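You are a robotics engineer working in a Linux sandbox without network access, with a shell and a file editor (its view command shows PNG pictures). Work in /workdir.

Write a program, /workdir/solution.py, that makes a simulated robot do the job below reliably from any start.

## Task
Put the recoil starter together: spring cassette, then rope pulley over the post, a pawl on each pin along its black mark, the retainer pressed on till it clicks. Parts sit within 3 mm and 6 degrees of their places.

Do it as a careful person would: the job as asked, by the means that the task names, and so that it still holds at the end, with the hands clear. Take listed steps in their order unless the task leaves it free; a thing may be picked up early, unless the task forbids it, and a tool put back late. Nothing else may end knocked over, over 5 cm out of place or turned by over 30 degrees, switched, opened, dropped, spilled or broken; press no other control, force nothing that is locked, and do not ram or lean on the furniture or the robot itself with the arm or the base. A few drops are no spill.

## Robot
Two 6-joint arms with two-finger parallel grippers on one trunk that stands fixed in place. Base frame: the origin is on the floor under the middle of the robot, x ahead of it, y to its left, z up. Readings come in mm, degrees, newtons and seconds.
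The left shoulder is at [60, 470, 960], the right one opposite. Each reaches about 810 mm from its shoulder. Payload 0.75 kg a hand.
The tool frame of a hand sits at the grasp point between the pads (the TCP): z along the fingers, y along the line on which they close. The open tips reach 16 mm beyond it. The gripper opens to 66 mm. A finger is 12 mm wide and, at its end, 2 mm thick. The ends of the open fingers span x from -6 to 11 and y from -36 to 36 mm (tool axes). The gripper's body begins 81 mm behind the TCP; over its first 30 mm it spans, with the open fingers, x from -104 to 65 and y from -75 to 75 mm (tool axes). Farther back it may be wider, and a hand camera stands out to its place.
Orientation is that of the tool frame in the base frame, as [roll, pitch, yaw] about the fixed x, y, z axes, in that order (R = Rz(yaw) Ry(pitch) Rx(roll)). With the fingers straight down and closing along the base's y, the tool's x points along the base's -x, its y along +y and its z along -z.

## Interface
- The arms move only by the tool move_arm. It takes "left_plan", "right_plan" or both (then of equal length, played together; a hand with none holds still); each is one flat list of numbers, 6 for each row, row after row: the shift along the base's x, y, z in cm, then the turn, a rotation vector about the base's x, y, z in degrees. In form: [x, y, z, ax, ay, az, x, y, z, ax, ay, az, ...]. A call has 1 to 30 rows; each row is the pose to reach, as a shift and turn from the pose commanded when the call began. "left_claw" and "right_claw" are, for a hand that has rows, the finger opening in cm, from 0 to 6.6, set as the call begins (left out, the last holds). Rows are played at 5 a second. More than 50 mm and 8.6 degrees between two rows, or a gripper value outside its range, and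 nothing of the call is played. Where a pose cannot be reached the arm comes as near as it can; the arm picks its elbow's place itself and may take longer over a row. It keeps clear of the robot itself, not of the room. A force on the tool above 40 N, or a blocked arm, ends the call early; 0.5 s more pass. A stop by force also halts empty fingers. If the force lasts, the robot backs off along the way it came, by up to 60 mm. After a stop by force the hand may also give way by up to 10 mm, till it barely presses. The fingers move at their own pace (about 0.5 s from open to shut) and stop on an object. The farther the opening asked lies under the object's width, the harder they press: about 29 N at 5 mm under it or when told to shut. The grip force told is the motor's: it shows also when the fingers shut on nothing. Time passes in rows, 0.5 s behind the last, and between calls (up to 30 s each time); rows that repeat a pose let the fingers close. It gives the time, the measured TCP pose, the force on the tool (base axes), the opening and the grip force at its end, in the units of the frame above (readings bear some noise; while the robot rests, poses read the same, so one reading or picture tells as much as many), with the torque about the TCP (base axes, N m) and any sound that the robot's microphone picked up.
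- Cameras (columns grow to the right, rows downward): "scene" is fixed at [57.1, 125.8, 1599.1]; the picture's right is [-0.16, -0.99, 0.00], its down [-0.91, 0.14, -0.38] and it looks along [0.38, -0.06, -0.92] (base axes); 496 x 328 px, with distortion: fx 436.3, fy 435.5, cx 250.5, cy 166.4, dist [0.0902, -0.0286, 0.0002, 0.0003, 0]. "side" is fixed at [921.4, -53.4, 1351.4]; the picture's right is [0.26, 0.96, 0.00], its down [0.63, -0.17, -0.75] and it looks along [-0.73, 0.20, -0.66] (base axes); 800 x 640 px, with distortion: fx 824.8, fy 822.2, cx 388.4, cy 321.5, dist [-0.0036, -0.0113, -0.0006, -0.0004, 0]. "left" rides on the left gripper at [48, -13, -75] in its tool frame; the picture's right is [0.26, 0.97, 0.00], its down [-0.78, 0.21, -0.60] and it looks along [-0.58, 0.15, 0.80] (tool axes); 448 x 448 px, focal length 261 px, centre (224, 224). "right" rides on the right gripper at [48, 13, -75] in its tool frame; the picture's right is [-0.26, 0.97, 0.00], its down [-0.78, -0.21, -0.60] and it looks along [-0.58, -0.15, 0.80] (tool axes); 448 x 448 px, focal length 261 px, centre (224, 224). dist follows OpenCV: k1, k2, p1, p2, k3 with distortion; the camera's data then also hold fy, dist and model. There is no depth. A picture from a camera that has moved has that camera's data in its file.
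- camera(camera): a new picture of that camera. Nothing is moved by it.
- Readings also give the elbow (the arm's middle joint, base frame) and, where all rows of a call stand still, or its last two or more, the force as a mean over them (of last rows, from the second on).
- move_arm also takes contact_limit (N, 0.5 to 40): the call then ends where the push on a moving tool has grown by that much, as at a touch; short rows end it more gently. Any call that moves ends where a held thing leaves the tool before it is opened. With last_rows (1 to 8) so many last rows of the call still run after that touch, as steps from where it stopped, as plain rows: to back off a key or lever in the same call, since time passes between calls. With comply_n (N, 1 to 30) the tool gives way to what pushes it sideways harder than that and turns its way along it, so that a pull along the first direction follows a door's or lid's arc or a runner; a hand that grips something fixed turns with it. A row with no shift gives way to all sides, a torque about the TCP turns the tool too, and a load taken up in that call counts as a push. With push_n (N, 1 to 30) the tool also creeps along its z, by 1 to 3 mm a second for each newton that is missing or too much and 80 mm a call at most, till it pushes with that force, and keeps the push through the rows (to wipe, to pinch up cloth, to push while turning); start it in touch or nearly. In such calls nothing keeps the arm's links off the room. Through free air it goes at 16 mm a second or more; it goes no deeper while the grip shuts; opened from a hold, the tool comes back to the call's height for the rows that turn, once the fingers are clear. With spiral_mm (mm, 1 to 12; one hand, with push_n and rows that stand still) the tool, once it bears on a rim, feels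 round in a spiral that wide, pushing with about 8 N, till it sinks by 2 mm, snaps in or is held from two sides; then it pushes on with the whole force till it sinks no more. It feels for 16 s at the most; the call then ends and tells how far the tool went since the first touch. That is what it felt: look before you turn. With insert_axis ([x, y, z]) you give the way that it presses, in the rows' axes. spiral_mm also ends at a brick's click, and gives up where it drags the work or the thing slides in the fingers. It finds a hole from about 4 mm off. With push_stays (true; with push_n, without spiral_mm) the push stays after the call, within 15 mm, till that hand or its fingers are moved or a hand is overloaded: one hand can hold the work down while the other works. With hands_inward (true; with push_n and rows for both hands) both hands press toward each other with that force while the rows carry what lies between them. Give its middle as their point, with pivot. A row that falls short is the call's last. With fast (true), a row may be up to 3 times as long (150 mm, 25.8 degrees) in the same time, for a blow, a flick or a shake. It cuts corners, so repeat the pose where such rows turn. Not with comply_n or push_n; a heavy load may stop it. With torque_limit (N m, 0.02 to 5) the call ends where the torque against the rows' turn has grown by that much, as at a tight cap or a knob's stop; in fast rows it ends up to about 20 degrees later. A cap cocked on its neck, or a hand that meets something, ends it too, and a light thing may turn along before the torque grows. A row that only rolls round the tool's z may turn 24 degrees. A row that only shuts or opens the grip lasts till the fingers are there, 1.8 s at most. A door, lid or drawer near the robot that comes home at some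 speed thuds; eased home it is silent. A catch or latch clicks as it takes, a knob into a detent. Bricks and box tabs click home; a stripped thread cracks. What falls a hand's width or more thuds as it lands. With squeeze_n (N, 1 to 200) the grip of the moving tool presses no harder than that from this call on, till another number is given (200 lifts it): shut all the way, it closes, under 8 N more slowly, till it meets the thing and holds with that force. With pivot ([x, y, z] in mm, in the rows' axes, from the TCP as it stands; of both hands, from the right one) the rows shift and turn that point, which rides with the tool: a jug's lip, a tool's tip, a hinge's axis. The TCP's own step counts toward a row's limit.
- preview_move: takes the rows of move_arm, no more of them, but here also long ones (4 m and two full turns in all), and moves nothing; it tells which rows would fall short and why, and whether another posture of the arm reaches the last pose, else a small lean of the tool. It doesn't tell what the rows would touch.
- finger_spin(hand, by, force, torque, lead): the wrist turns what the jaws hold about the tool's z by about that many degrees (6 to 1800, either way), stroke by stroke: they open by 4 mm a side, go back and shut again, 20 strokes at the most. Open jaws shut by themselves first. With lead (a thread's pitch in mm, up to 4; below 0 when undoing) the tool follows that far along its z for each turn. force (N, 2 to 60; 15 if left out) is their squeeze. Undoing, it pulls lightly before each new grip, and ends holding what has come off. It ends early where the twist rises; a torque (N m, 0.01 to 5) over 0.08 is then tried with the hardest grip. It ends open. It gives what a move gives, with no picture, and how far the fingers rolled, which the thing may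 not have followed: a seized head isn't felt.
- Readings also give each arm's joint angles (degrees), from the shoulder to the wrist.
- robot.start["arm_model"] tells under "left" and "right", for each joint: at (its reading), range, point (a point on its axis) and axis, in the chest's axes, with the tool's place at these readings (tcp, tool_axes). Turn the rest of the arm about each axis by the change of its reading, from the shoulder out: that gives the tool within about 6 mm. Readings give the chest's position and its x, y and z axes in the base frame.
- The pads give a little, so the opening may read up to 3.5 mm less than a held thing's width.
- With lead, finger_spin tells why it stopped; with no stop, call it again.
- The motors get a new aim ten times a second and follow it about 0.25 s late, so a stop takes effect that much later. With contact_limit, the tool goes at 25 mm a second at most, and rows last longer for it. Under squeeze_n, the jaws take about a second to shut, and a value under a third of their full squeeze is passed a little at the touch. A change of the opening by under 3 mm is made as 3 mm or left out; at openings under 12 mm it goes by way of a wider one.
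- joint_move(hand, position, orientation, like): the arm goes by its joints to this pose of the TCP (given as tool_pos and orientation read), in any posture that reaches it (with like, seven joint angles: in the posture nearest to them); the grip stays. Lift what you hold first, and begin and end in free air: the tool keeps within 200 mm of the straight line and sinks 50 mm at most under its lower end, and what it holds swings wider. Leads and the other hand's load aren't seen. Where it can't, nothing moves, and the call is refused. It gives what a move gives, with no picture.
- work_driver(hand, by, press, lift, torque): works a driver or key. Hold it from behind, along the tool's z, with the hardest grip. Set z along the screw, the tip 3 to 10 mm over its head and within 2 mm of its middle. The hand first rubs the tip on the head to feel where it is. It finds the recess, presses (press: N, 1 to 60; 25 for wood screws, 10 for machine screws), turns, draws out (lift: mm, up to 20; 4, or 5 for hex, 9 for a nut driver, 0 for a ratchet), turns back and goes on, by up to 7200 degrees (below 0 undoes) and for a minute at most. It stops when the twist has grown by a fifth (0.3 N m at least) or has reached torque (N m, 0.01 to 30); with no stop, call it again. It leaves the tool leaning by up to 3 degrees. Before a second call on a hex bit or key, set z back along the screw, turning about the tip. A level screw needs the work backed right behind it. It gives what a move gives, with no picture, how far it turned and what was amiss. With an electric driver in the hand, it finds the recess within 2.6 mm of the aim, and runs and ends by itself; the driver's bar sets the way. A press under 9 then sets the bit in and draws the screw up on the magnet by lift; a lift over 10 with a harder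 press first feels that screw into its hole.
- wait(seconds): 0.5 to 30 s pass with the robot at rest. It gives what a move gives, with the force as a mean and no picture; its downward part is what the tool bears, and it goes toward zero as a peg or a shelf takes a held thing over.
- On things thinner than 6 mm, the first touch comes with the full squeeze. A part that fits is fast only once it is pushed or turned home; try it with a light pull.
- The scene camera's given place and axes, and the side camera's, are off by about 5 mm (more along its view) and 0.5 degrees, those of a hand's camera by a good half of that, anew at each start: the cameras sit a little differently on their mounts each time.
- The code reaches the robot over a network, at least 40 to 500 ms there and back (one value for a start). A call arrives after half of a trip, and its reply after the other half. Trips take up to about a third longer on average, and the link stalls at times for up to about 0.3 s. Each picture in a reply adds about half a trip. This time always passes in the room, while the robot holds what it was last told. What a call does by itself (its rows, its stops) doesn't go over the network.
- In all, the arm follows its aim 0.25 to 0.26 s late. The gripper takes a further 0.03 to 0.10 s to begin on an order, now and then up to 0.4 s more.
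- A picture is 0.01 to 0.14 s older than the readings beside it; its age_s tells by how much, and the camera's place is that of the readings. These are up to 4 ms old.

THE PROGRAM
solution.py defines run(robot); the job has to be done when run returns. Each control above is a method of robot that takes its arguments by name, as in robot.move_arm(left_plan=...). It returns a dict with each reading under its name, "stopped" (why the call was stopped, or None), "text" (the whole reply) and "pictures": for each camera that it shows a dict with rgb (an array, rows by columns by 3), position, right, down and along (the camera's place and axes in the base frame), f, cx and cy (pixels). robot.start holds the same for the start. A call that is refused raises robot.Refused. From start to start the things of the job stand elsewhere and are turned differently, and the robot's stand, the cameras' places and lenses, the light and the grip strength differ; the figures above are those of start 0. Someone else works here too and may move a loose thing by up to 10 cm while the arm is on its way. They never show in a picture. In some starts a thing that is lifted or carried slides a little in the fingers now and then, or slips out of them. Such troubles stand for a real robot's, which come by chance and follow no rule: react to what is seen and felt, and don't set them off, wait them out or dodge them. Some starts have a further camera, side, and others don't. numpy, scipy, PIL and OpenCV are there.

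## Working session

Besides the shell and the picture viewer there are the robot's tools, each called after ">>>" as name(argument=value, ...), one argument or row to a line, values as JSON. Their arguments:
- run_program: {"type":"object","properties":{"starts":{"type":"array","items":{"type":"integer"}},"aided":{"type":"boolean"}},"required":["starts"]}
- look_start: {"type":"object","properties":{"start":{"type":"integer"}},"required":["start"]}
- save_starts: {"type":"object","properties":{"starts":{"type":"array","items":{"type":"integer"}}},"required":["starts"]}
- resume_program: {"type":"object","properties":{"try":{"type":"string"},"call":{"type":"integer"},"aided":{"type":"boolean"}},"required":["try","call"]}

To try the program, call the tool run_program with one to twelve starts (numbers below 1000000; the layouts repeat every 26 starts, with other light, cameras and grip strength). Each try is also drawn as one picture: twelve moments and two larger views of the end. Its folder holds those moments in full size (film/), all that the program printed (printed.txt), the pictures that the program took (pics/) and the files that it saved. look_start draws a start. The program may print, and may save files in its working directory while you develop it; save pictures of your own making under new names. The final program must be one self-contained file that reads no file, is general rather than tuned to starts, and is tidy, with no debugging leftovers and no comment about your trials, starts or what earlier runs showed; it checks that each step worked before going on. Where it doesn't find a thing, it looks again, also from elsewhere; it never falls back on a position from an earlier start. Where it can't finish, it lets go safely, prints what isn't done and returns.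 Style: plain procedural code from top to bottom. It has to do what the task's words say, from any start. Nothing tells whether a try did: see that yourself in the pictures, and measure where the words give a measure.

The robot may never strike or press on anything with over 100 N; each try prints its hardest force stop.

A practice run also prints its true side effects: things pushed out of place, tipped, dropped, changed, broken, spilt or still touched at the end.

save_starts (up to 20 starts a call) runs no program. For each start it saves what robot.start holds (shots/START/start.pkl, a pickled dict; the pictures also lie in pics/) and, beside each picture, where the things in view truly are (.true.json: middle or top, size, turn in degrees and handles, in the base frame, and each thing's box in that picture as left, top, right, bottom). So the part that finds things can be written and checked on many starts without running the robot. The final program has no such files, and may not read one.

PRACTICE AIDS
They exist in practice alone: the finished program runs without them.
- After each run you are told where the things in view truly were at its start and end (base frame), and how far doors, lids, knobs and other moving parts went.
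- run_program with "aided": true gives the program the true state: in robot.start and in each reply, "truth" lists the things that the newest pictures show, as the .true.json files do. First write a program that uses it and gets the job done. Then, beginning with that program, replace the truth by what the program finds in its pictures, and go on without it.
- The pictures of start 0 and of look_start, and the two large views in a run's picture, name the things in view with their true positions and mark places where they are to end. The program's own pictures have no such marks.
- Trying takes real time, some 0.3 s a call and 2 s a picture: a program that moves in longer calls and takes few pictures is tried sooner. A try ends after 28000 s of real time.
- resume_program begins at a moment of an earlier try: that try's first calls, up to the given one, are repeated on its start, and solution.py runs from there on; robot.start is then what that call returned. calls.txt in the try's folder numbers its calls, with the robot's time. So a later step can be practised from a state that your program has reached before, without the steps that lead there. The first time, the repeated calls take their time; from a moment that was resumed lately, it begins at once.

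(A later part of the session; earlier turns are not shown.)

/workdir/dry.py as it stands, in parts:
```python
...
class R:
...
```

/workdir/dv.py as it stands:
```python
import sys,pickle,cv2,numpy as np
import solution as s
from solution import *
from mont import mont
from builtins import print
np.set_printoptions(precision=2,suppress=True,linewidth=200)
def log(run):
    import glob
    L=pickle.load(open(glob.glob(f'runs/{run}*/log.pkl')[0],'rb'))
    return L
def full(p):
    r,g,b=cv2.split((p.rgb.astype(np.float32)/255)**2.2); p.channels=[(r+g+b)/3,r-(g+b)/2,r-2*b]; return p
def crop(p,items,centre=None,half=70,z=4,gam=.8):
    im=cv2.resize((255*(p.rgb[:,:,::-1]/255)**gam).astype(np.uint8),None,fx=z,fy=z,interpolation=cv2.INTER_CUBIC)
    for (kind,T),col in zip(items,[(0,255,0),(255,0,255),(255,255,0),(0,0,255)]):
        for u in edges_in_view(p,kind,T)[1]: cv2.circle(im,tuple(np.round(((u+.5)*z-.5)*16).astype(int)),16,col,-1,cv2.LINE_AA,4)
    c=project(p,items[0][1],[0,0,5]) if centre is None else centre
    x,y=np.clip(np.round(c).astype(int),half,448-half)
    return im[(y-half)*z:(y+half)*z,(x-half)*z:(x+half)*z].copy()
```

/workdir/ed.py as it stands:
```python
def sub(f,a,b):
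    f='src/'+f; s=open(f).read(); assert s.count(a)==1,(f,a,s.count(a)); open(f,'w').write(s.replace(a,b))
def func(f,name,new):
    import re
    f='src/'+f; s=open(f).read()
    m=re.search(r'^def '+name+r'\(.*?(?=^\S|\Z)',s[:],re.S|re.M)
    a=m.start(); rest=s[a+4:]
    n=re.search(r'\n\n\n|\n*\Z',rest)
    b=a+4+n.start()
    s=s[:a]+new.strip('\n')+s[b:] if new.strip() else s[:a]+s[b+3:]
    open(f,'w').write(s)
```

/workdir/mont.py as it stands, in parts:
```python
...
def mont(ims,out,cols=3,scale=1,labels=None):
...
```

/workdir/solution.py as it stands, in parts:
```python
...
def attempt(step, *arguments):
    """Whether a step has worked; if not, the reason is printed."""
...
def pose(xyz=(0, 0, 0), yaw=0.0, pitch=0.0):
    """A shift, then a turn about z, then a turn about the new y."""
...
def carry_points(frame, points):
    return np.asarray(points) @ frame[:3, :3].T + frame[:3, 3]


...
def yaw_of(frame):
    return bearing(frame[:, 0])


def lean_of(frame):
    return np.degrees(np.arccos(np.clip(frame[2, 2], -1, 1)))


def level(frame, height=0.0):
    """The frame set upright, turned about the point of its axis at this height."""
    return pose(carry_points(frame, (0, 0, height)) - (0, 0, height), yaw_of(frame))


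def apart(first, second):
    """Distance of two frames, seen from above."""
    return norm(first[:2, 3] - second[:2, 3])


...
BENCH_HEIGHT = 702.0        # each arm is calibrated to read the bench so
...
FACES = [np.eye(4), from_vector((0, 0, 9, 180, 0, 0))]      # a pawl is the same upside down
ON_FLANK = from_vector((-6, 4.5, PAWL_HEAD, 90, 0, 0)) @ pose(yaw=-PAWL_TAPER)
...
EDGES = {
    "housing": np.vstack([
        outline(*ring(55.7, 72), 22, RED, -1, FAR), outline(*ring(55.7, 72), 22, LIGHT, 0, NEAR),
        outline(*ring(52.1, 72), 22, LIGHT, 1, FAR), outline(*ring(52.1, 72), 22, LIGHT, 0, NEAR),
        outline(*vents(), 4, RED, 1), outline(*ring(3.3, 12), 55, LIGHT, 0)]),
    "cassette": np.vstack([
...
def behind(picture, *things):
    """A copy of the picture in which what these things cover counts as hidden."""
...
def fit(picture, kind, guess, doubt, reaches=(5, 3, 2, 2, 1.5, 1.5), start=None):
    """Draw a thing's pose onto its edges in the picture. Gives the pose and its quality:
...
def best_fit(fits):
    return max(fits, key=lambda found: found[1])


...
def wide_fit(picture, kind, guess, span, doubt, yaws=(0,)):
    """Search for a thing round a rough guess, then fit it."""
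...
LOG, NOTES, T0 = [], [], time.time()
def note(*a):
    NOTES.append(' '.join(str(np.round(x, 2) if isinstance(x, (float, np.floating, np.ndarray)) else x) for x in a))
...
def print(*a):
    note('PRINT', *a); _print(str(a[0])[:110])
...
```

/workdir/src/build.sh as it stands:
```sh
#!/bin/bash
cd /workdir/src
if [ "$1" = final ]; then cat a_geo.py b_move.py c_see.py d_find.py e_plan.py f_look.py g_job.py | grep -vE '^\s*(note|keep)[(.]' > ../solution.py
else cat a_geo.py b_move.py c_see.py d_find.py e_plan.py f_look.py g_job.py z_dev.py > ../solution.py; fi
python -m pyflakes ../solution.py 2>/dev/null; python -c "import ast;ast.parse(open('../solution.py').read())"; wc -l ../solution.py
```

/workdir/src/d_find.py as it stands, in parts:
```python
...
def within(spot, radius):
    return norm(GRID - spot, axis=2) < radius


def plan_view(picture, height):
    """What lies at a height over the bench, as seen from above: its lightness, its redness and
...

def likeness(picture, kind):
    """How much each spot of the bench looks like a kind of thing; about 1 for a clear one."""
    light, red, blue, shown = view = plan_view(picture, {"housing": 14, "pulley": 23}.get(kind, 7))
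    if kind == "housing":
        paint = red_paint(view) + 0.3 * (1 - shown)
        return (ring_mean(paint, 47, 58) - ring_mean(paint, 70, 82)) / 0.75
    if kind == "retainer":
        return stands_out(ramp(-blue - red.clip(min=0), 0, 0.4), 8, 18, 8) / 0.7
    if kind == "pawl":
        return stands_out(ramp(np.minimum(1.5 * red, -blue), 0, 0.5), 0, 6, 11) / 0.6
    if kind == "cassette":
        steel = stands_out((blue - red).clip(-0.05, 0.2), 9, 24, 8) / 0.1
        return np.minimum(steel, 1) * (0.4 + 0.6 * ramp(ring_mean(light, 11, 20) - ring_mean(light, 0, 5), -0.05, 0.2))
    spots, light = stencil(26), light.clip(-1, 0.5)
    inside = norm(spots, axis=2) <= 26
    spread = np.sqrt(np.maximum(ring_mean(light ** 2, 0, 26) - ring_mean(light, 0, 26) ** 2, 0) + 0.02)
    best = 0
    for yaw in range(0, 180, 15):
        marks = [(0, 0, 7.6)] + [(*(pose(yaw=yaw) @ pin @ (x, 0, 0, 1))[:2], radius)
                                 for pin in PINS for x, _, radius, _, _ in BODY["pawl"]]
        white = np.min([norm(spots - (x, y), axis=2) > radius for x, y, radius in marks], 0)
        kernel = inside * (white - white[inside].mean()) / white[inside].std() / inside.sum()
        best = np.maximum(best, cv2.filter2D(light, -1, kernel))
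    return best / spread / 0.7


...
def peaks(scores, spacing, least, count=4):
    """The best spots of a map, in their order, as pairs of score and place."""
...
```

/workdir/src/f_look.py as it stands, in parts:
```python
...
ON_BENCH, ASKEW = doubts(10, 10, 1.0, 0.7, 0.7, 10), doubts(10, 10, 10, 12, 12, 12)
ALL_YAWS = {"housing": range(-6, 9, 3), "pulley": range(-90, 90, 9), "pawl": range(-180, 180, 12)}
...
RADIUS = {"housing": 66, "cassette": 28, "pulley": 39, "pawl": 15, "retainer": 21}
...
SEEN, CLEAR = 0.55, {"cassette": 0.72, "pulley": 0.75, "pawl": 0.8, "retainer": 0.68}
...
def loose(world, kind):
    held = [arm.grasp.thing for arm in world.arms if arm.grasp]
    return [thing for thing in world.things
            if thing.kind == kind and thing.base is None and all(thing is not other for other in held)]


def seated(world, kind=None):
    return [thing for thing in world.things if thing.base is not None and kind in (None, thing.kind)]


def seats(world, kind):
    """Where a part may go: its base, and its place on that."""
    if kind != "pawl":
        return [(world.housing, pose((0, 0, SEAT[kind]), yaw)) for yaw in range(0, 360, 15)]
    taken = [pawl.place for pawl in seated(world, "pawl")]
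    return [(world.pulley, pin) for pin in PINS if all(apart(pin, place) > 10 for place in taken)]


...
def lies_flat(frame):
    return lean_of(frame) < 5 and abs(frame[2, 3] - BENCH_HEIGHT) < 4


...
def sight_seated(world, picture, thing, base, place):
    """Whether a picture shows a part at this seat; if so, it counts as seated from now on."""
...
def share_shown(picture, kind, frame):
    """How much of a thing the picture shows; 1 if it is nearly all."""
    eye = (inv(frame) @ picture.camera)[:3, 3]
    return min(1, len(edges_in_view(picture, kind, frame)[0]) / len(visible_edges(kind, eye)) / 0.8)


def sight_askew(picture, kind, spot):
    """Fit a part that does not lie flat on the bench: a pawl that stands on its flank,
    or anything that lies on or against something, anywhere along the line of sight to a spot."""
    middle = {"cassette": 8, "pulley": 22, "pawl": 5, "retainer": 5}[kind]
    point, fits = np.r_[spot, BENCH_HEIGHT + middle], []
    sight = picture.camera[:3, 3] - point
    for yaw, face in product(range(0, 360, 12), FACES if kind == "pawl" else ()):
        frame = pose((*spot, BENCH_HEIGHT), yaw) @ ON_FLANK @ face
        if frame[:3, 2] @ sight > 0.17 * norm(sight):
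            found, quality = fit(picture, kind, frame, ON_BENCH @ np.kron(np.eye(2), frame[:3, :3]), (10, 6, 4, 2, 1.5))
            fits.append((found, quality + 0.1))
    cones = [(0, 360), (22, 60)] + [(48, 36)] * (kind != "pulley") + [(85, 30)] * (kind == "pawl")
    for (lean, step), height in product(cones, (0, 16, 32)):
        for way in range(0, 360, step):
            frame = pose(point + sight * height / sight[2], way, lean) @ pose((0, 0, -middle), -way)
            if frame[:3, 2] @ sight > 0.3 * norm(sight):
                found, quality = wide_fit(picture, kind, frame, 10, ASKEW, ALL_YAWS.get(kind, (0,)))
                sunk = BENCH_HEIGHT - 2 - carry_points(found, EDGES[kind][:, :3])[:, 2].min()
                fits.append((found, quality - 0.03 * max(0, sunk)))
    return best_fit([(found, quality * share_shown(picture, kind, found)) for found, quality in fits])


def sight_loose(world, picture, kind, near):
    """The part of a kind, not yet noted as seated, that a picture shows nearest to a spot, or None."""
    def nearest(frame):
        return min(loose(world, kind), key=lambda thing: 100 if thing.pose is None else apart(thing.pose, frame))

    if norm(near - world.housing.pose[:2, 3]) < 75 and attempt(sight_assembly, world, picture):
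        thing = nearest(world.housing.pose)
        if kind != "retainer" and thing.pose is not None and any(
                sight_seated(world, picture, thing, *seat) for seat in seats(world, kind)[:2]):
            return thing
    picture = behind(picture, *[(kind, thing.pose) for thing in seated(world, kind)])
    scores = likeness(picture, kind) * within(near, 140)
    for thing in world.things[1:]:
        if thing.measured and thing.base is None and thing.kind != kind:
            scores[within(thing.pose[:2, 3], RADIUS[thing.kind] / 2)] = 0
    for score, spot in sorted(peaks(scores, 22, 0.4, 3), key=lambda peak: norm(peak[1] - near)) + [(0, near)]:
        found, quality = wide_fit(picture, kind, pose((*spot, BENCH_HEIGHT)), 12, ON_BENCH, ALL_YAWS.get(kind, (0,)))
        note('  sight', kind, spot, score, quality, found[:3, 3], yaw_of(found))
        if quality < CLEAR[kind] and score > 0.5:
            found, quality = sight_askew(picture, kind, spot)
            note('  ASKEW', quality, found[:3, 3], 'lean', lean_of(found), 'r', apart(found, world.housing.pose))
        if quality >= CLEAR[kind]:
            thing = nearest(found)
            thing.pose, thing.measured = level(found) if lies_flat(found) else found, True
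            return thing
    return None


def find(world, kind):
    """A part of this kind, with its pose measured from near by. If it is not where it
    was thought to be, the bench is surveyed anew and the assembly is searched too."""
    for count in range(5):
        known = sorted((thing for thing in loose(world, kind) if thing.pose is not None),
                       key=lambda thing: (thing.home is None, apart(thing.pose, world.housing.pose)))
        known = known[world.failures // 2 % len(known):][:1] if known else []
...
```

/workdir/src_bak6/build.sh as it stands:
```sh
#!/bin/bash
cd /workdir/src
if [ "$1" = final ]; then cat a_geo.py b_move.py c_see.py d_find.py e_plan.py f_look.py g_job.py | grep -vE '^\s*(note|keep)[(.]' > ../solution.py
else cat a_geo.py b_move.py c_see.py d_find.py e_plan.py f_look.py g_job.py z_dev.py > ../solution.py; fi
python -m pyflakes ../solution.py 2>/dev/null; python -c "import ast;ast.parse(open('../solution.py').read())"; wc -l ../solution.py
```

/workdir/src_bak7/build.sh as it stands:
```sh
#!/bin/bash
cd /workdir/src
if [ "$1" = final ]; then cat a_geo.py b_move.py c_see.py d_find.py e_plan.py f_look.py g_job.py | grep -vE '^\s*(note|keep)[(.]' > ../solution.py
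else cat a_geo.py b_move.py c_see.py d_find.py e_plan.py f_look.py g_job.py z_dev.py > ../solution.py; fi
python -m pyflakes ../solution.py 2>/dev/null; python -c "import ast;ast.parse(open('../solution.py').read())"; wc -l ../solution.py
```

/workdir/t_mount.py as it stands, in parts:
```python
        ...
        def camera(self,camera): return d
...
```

View /workdir/pics/m.png

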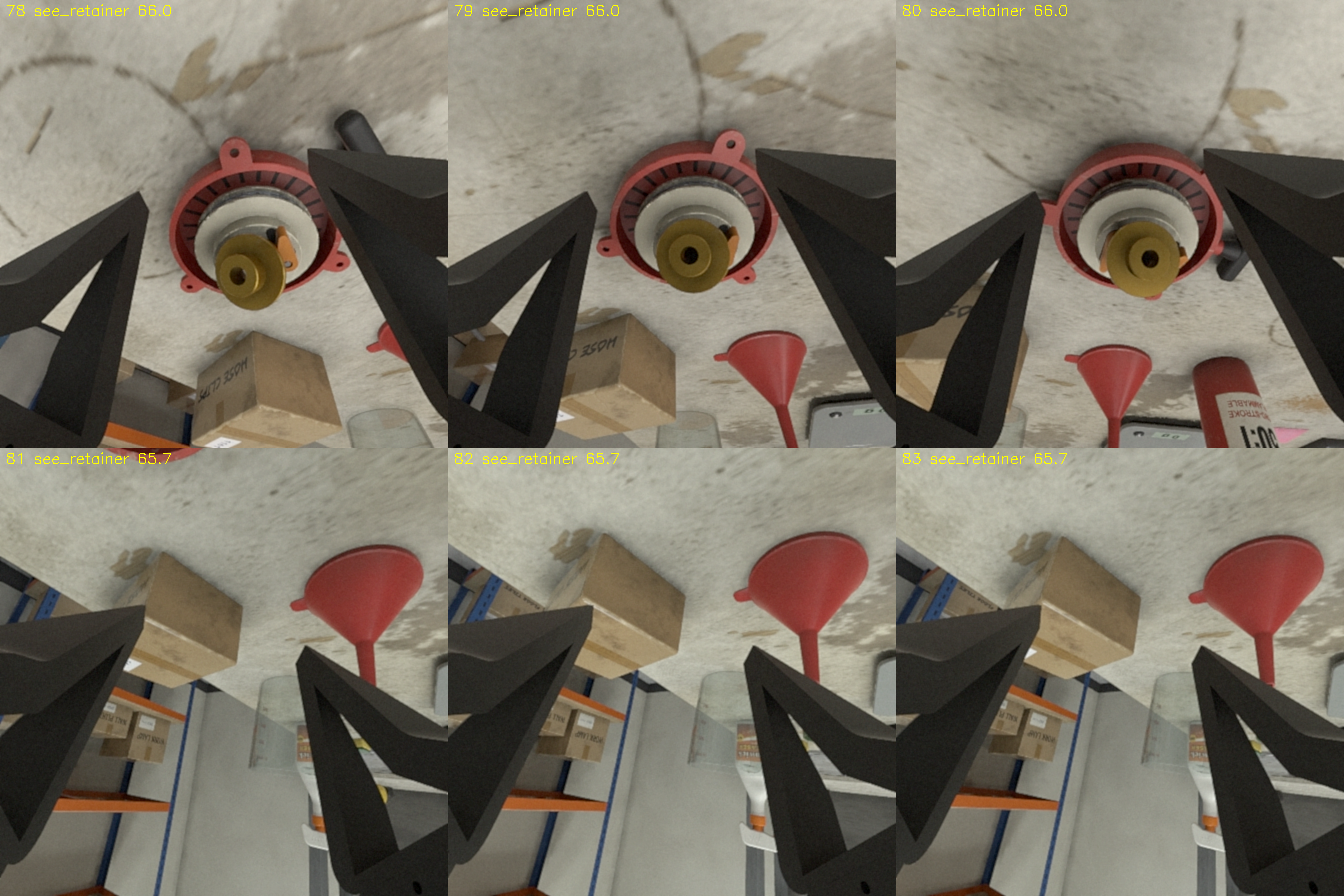

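```bash
cd /workdir && cat > _e.py <<'EOF'
from ed import *
sub('d_find.py','''def likeness(picture, kind):
    """How much each spot of the bench looks like a kind of thing; about 1 for a clear one."""
    light, red, blue, shown = view = plan_view(picture, {"housing": 14, "pulley": 23}.get(kind, 7))
''','''def likeness(picture, kind, rise=0):
    """How much each spot on the bench, or so far over it, looks like a kind of thing; about 1 for a clear one."""
    light, red, blue, shown = view = plan_view(picture, rise + {"housing": 14, "pulley": 23}.get(kind, 7))
''')
func('f_look.py','sight_askew','''
def sight_askew(picture, kind, spot, rise):
    """Fit a part that does not lie flat on the bench: a pawl that stands on its flank, or anything
    that lies on or against something, along the line of sight to a spot so far over the bench."""
    middle = {"cassette": 8, "pulley": 22, "pawl": 5, "retainer": 5}[kind]
    point, fits = np.r_[spot, BENCH_HEIGHT + rise + middle], []
    sight = picture.camera[:3, 3] - point
    for yaw, face in product(range(0, 360, 12), FACES if kind == "pawl" and not rise else ()):
        frame = pose((*spot, BENCH_HEIGHT), yaw) @ ON_FLANK @ face
        if frame[:3, 2] @ sight > 0.17 * norm(sight):
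            found, quality = fit(picture, kind, frame, ON_BENCH @ np.kron(np.eye(2), frame[:3, :3]), (10, 6, 4, 2, 1.5))
            fits.append((found, quality + 0.1))
    cones = [(0, 360), (22, 60)] + [(48, 36)] * (kind != "pulley") + [(85, 30)] * (kind == "pawl")
    for (lean, step), height in product(cones, (-6, 8) if rise else (0, 16, 32)):
        for way in range(0, 360, step):
            frame = pose(point + sight * height / sight[2], way, lean) @ pose((0, 0, -middle), -way)
            if frame[:3, 2] @ sight > 0.3 * norm(sight):
                found, quality = wide_fit(picture, kind, frame, 10, ASKEW, ALL_YAWS.get(kind, (0,)))
                sunk = BENCH_HEIGHT - 2 - carry_points(found, EDGES[kind][:, :3])[:, 2].min()
                fits.append((found, quality - 0.03 * max(0, sunk)))
    return best_fit([(found, quality * share_shown(picture, kind, found)) for found, quality in fits])
''')
func('f_look.py','sight_loose','''
def sight_loose(world, picture, kind, near):
    """The part of a kind, not yet noted as seated, that a picture shows nearest to a spot, or None.
    It may have fallen onto its seat, or anywhere on the assembly."""
    def nearest(frame):
        return min(loose(world, kind), key=lambda thing: 100 if thing.pose is None else apart(thing.pose, frame))

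    by_housing = norm(near - world.housing.pose[:2, 3]) < 75
    if by_housing and attempt(sight_assembly, world, picture):
        thing = nearest(world.housing.pose)
        if kind != "retainer" and thing.pose is not None and any(
                sight_seated(world, picture, thing, *seat) for seat in seats(world, kind)[:2]):
            return thing
    picture = behind(picture, *[(kind, thing.pose) for thing in seated(world, kind)])
    scores = likeness(picture, kind) * within(near, 140)
    for thing in world.things[1:]:
        if thing.measured and thing.base is None and thing.kind != kind:
            scores[within(thing.pose[:2, 3], RADIUS[thing.kind] / 2)] = 0
    leads = [(0, *peak) for peak in sorted(peaks(scores, 22, 0.4, 3), key=lambda peak: norm(peak[1] - near))]
    for rise in (46, 24) if by_housing else ():
        scores = likeness(picture, kind, rise) * within(world.housing.pose[:2, 3], 60)
        leads += [(rise, *peak) for peak in peaks(scores, 22, 0.5, 1)]
    for rise, score, spot in leads + [(0, 0, near)]:
        found, quality = wide_fit(picture, kind, pose((*spot, BENCH_HEIGHT)), 12, ON_BENCH, ALL_YAWS.get(kind, (0,)))
        note('  sight', kind, spot, rise, score, quality, found[:3, 3], yaw_of(found))
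        if quality < CLEAR[kind] and score > 0.5:
            found, quality = sight_askew(picture, kind, spot, rise)
            note('  ASKEW', quality, found[:3, 3], 'lean', lean_of(found), 'r', apart(found, world.housing.pose))
        if quality >= CLEAR[kind]:
            thing = nearest(found)
            thing.pose, thing.measured = level(found) if lies_flat(found) else found, True
            return thing
    return None
''')
EOF
python _e.py && src/build.sh && cat > _t.py <<'EOF'
from dv import *
import pickle,time
import solution as s
from dry import R
L=log('056_start189'); ims=[]
for i in (78,79,80,84,85,86):
    name,side,p,tool,op,prior,w=L[i]; w=pickle.loads(w); w.robot=R(); s.NOTES.clear(); t0=time.time()
    th=sight_loose(w,full(p),'retainer',w.housing.pose[:2,3])
    print(i,round(time.time()-t0,1),*[l for l in s.NOTES if 'sight' in l or 'ASK' in l],sep='\n')
    if th: ims.append(crop(p,[('retainer',th.pose)],half=60,z=4))
mont(ims,'pics/m.png',3)
EOF
python _t.py
```

```text
1921 ../solution.py
78
1.5
  sight retainer [584. -12.] 0 0.49 0.45 [592. -12. 702.] 0.0
  sight retainer [510. -24.] 46 0.91 0.41 [522. -32. 702.] -0.0
  ASKEW 0.71 [507. -24. 754.] lean 44.03 r 7.65
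79
1.5
  sight retainer [566.  16.] 0 0.42 0.41 [571.  21. 702.] -0.0
  sight retainer [510. -24.] 46 1.03 0.37 [521. -15. 702.] 0.0
  ASKEW 0.84 [508. -25. 754.] lean 43.84 r 8.1
80
1.5
  sight retainer [536.  42.] 0 0.46 0.37 [539.  48. 702.] -0.0
  sight retainer [508. -22.] 46 0.99 0.38 [520. -12. 702.] -0.0
  ASKEW 0.72 [508. -24. 754.] lean 44.5 r 7.63
84
1.4
  sight retainer [578. -16.] 0 0.47 0.38 [562. -28. 702.] 0.0
  sight retainer [510. -22.] 46 1.04 0.39 [510.  -9. 702.] -0.0
  ASKEW 0.73 [508. -24. 754.] lean 44.04 r 7.55
85
1.5
  sight retainer [560.  16.] 0 0.42 0.45 [566.  25. 702.] -0.0
  sight retainer [510. -24.] 46 1.11 0.41 [518. -15. 702.] 0.0
  ASKEW 0.81 [508. -25. 754.] lean 43.94 r 7.92
86
1.6
  sight retainer [532.  40.] 0 0.47 0.38 [535.  48. 702.] 0.0
  sight retainer [508. -22.] 46 1.04 0.34 [521. -11. 702.] 0.0
  ASKEW 0.76 [508. -24. 754.] lean 44.29 r 7.58
```

View /workdir/pics/m.png

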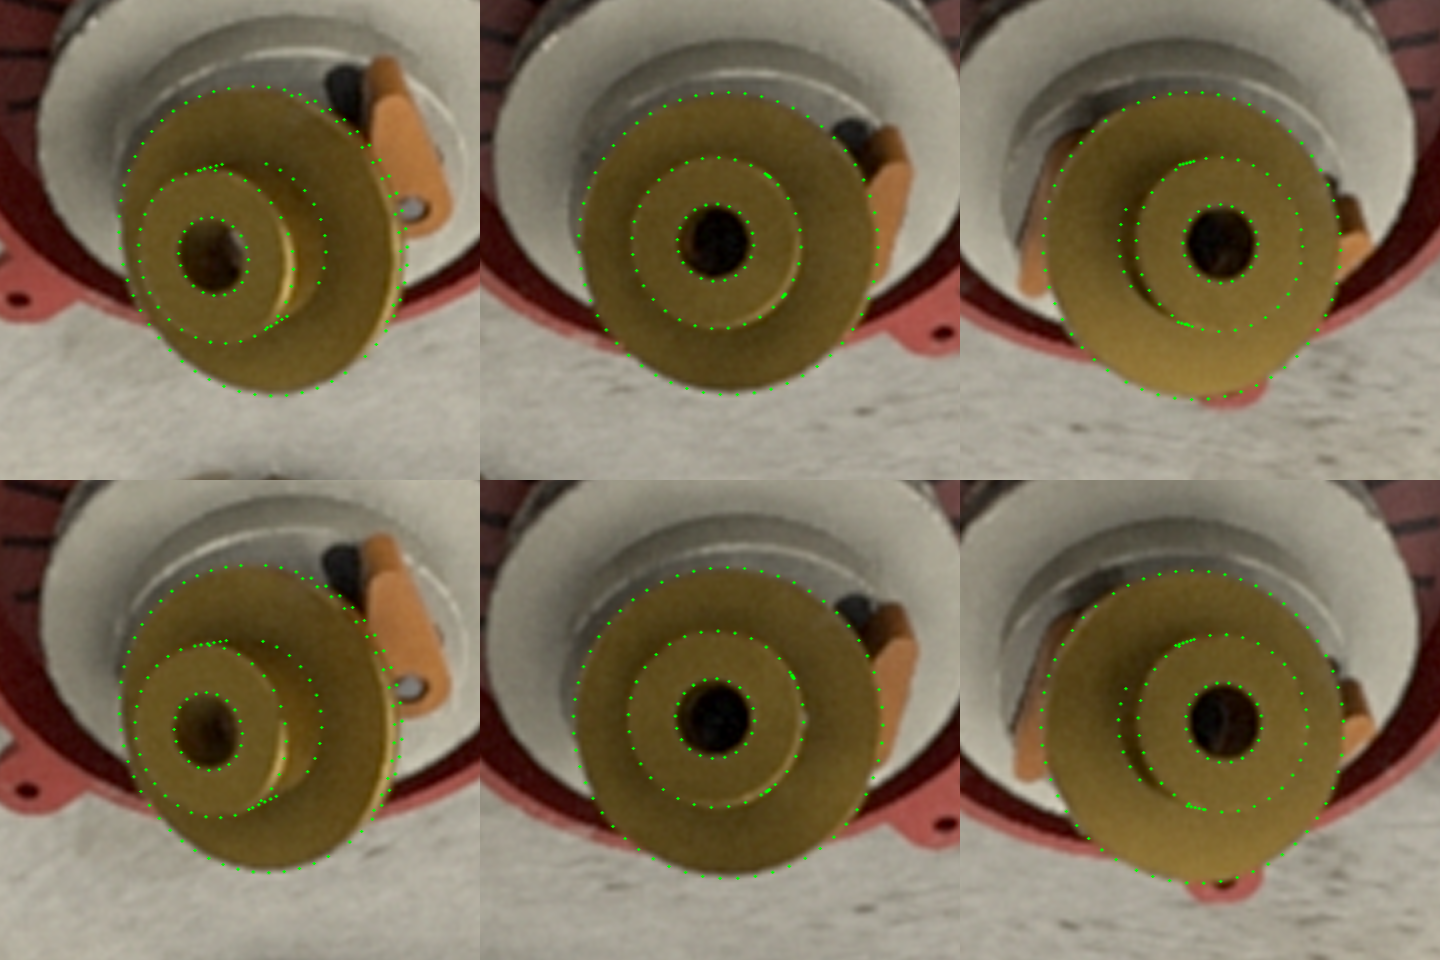

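```bash
cd /workdir && cat drops.txt && src/build.sh && wc -l solution.py && ls; echo 056_start189/w_retainer_387.pkl > resume.txt; ls -d */ | head -50; cat q.sh r.sh
```

```text
1921 ../solution.py
1921 solution.py
_dry.txt
_e.py
_t.py
a.txt
b.txt
base_dev.py
calib1.py
calib2.py
calib3.py
calib4.py
calib5.py
calib6.py
calib7.py
col_dev.py
d1.txt
d2.txt
drops.txt
dry.py
dv.py
e1.py
e2.py
ed.py
errs.pkl
h.txt
lib_dev.py
mont.py
obs6.pkl
old_solution.py
pics
plan_dev.py
q.sh
r.sh
resume.txt
runs
shots
solution.py
src
src_bak1
src_bak2
src_bak3
src_bak4
src_bak5
src_bak6
src_bak7
start0
summary.txt
sv.py
t1.py
t2.py
t_b.py
t_c.py
t_cam.py
t_clut.py
t_d.py
t_e.py
t_find.py
t_find2.py
t_fr.py
t_g.py
t_h.py
t_m.py
t_mask.py
t_mount.py
t_mv.py
t_o.py
t_p.py
t_pin.py
t_s.py
v1.py
v2.py
v3.py
v4.py
v5.py
v6.py
viewlog.py
vis_dev.py
vlog.py
pics/
runs/
shots/
src/
src_bak1/
src_bak2/
src_bak3/
src_bak4/
src_bak5/
src_bak6/
src_bak7/
start0/
#!/bin/bash
for r in "$@"; do echo "== $r"; grep -E '^(PLAN|DROP|RESCUE|  ASKEW|PRINT|INSTALL|PINCH|  (ROLL|MARKS|LOWERED|CHECK|UNSETTLED|width)|   HEARD|real|view 4)' runs/$r/notes.txt | tr -s ' ' | cut -c1-170; done
#!/bin/bash
grep -vE '^    (z|way) |^  (housing q|pulley|by pawl|pawl on|lined|held|loose|push|\[.*(aim|pinch|held|open|after))|^ (clutter|survey)|^(mount|view)' runs/$1*/notes.txt | tr -s ' ' | cut -c1-170 | sed -n "${2:-1},${3:-60}p"
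```

>>> resume_program(
  try="056_start189",
  call=387,
)

```text
start 189: the program ran to its end; ended at 750 s after 122 calls; force stops 0; side effects: none; picture: runs/057_start189/film.png
truly, at the start (base frame, mm): starter housing middle [505.0, -8.0, 729.0], turned 44.0 degrees; spring cassette middle [614.0, -144.0, 707.0], turned 24.0 degrees; rope pulley middle [330.0, 49.0, 718.0], turned -58.0 degrees; starter pawl middle [499.0, -222.0, 706.0], turned -110.0 degrees; starter pawl middle [511.0, 136.0, 706.0], turned 112.0 degrees; retainer middle [445.0, -142.0, 709.0], turned -61.0 degrees; fuel bottle cap middle [530.0, 247.0, 886.0], turned -45.0 degrees; fuel bottle middle [530.0, 247.0, 797.0], turned -45.0 degrees; funnel middle [643.0, 163.0, 752.0], turned -45.0 degrees
truly, at the end (base frame, mm): starter housing middle [506.0, -7.0, 729.0], turned 44.0 degrees; spring cassette middle [514.0, -15.0, 711.0], turned 43.0 degrees; rope pulley middle [514.0, -15.0, 732.0], turned -73.0 degrees; starter pawl middle [502.0, -1.0, 743.0], turned 118.0 degrees; starter pawl middle [526.0, -27.0, 743.0], turned -59.0 degrees; retainer middle [514.0, -15.0, 756.0], turned 152.0 degrees; index card middle [530.0, 530.0, 703.0], turned -39.0 degrees; fuel bottle cap middle [530.0, 247.0, 886.0], turned -45.0 degrees
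truly, parts that move: parts scale tare button slides from 0 (shut) to 2 (open) mm: -0 at the start, -0 to -0 on the way, -0 at the end
The starter is assembled.
```

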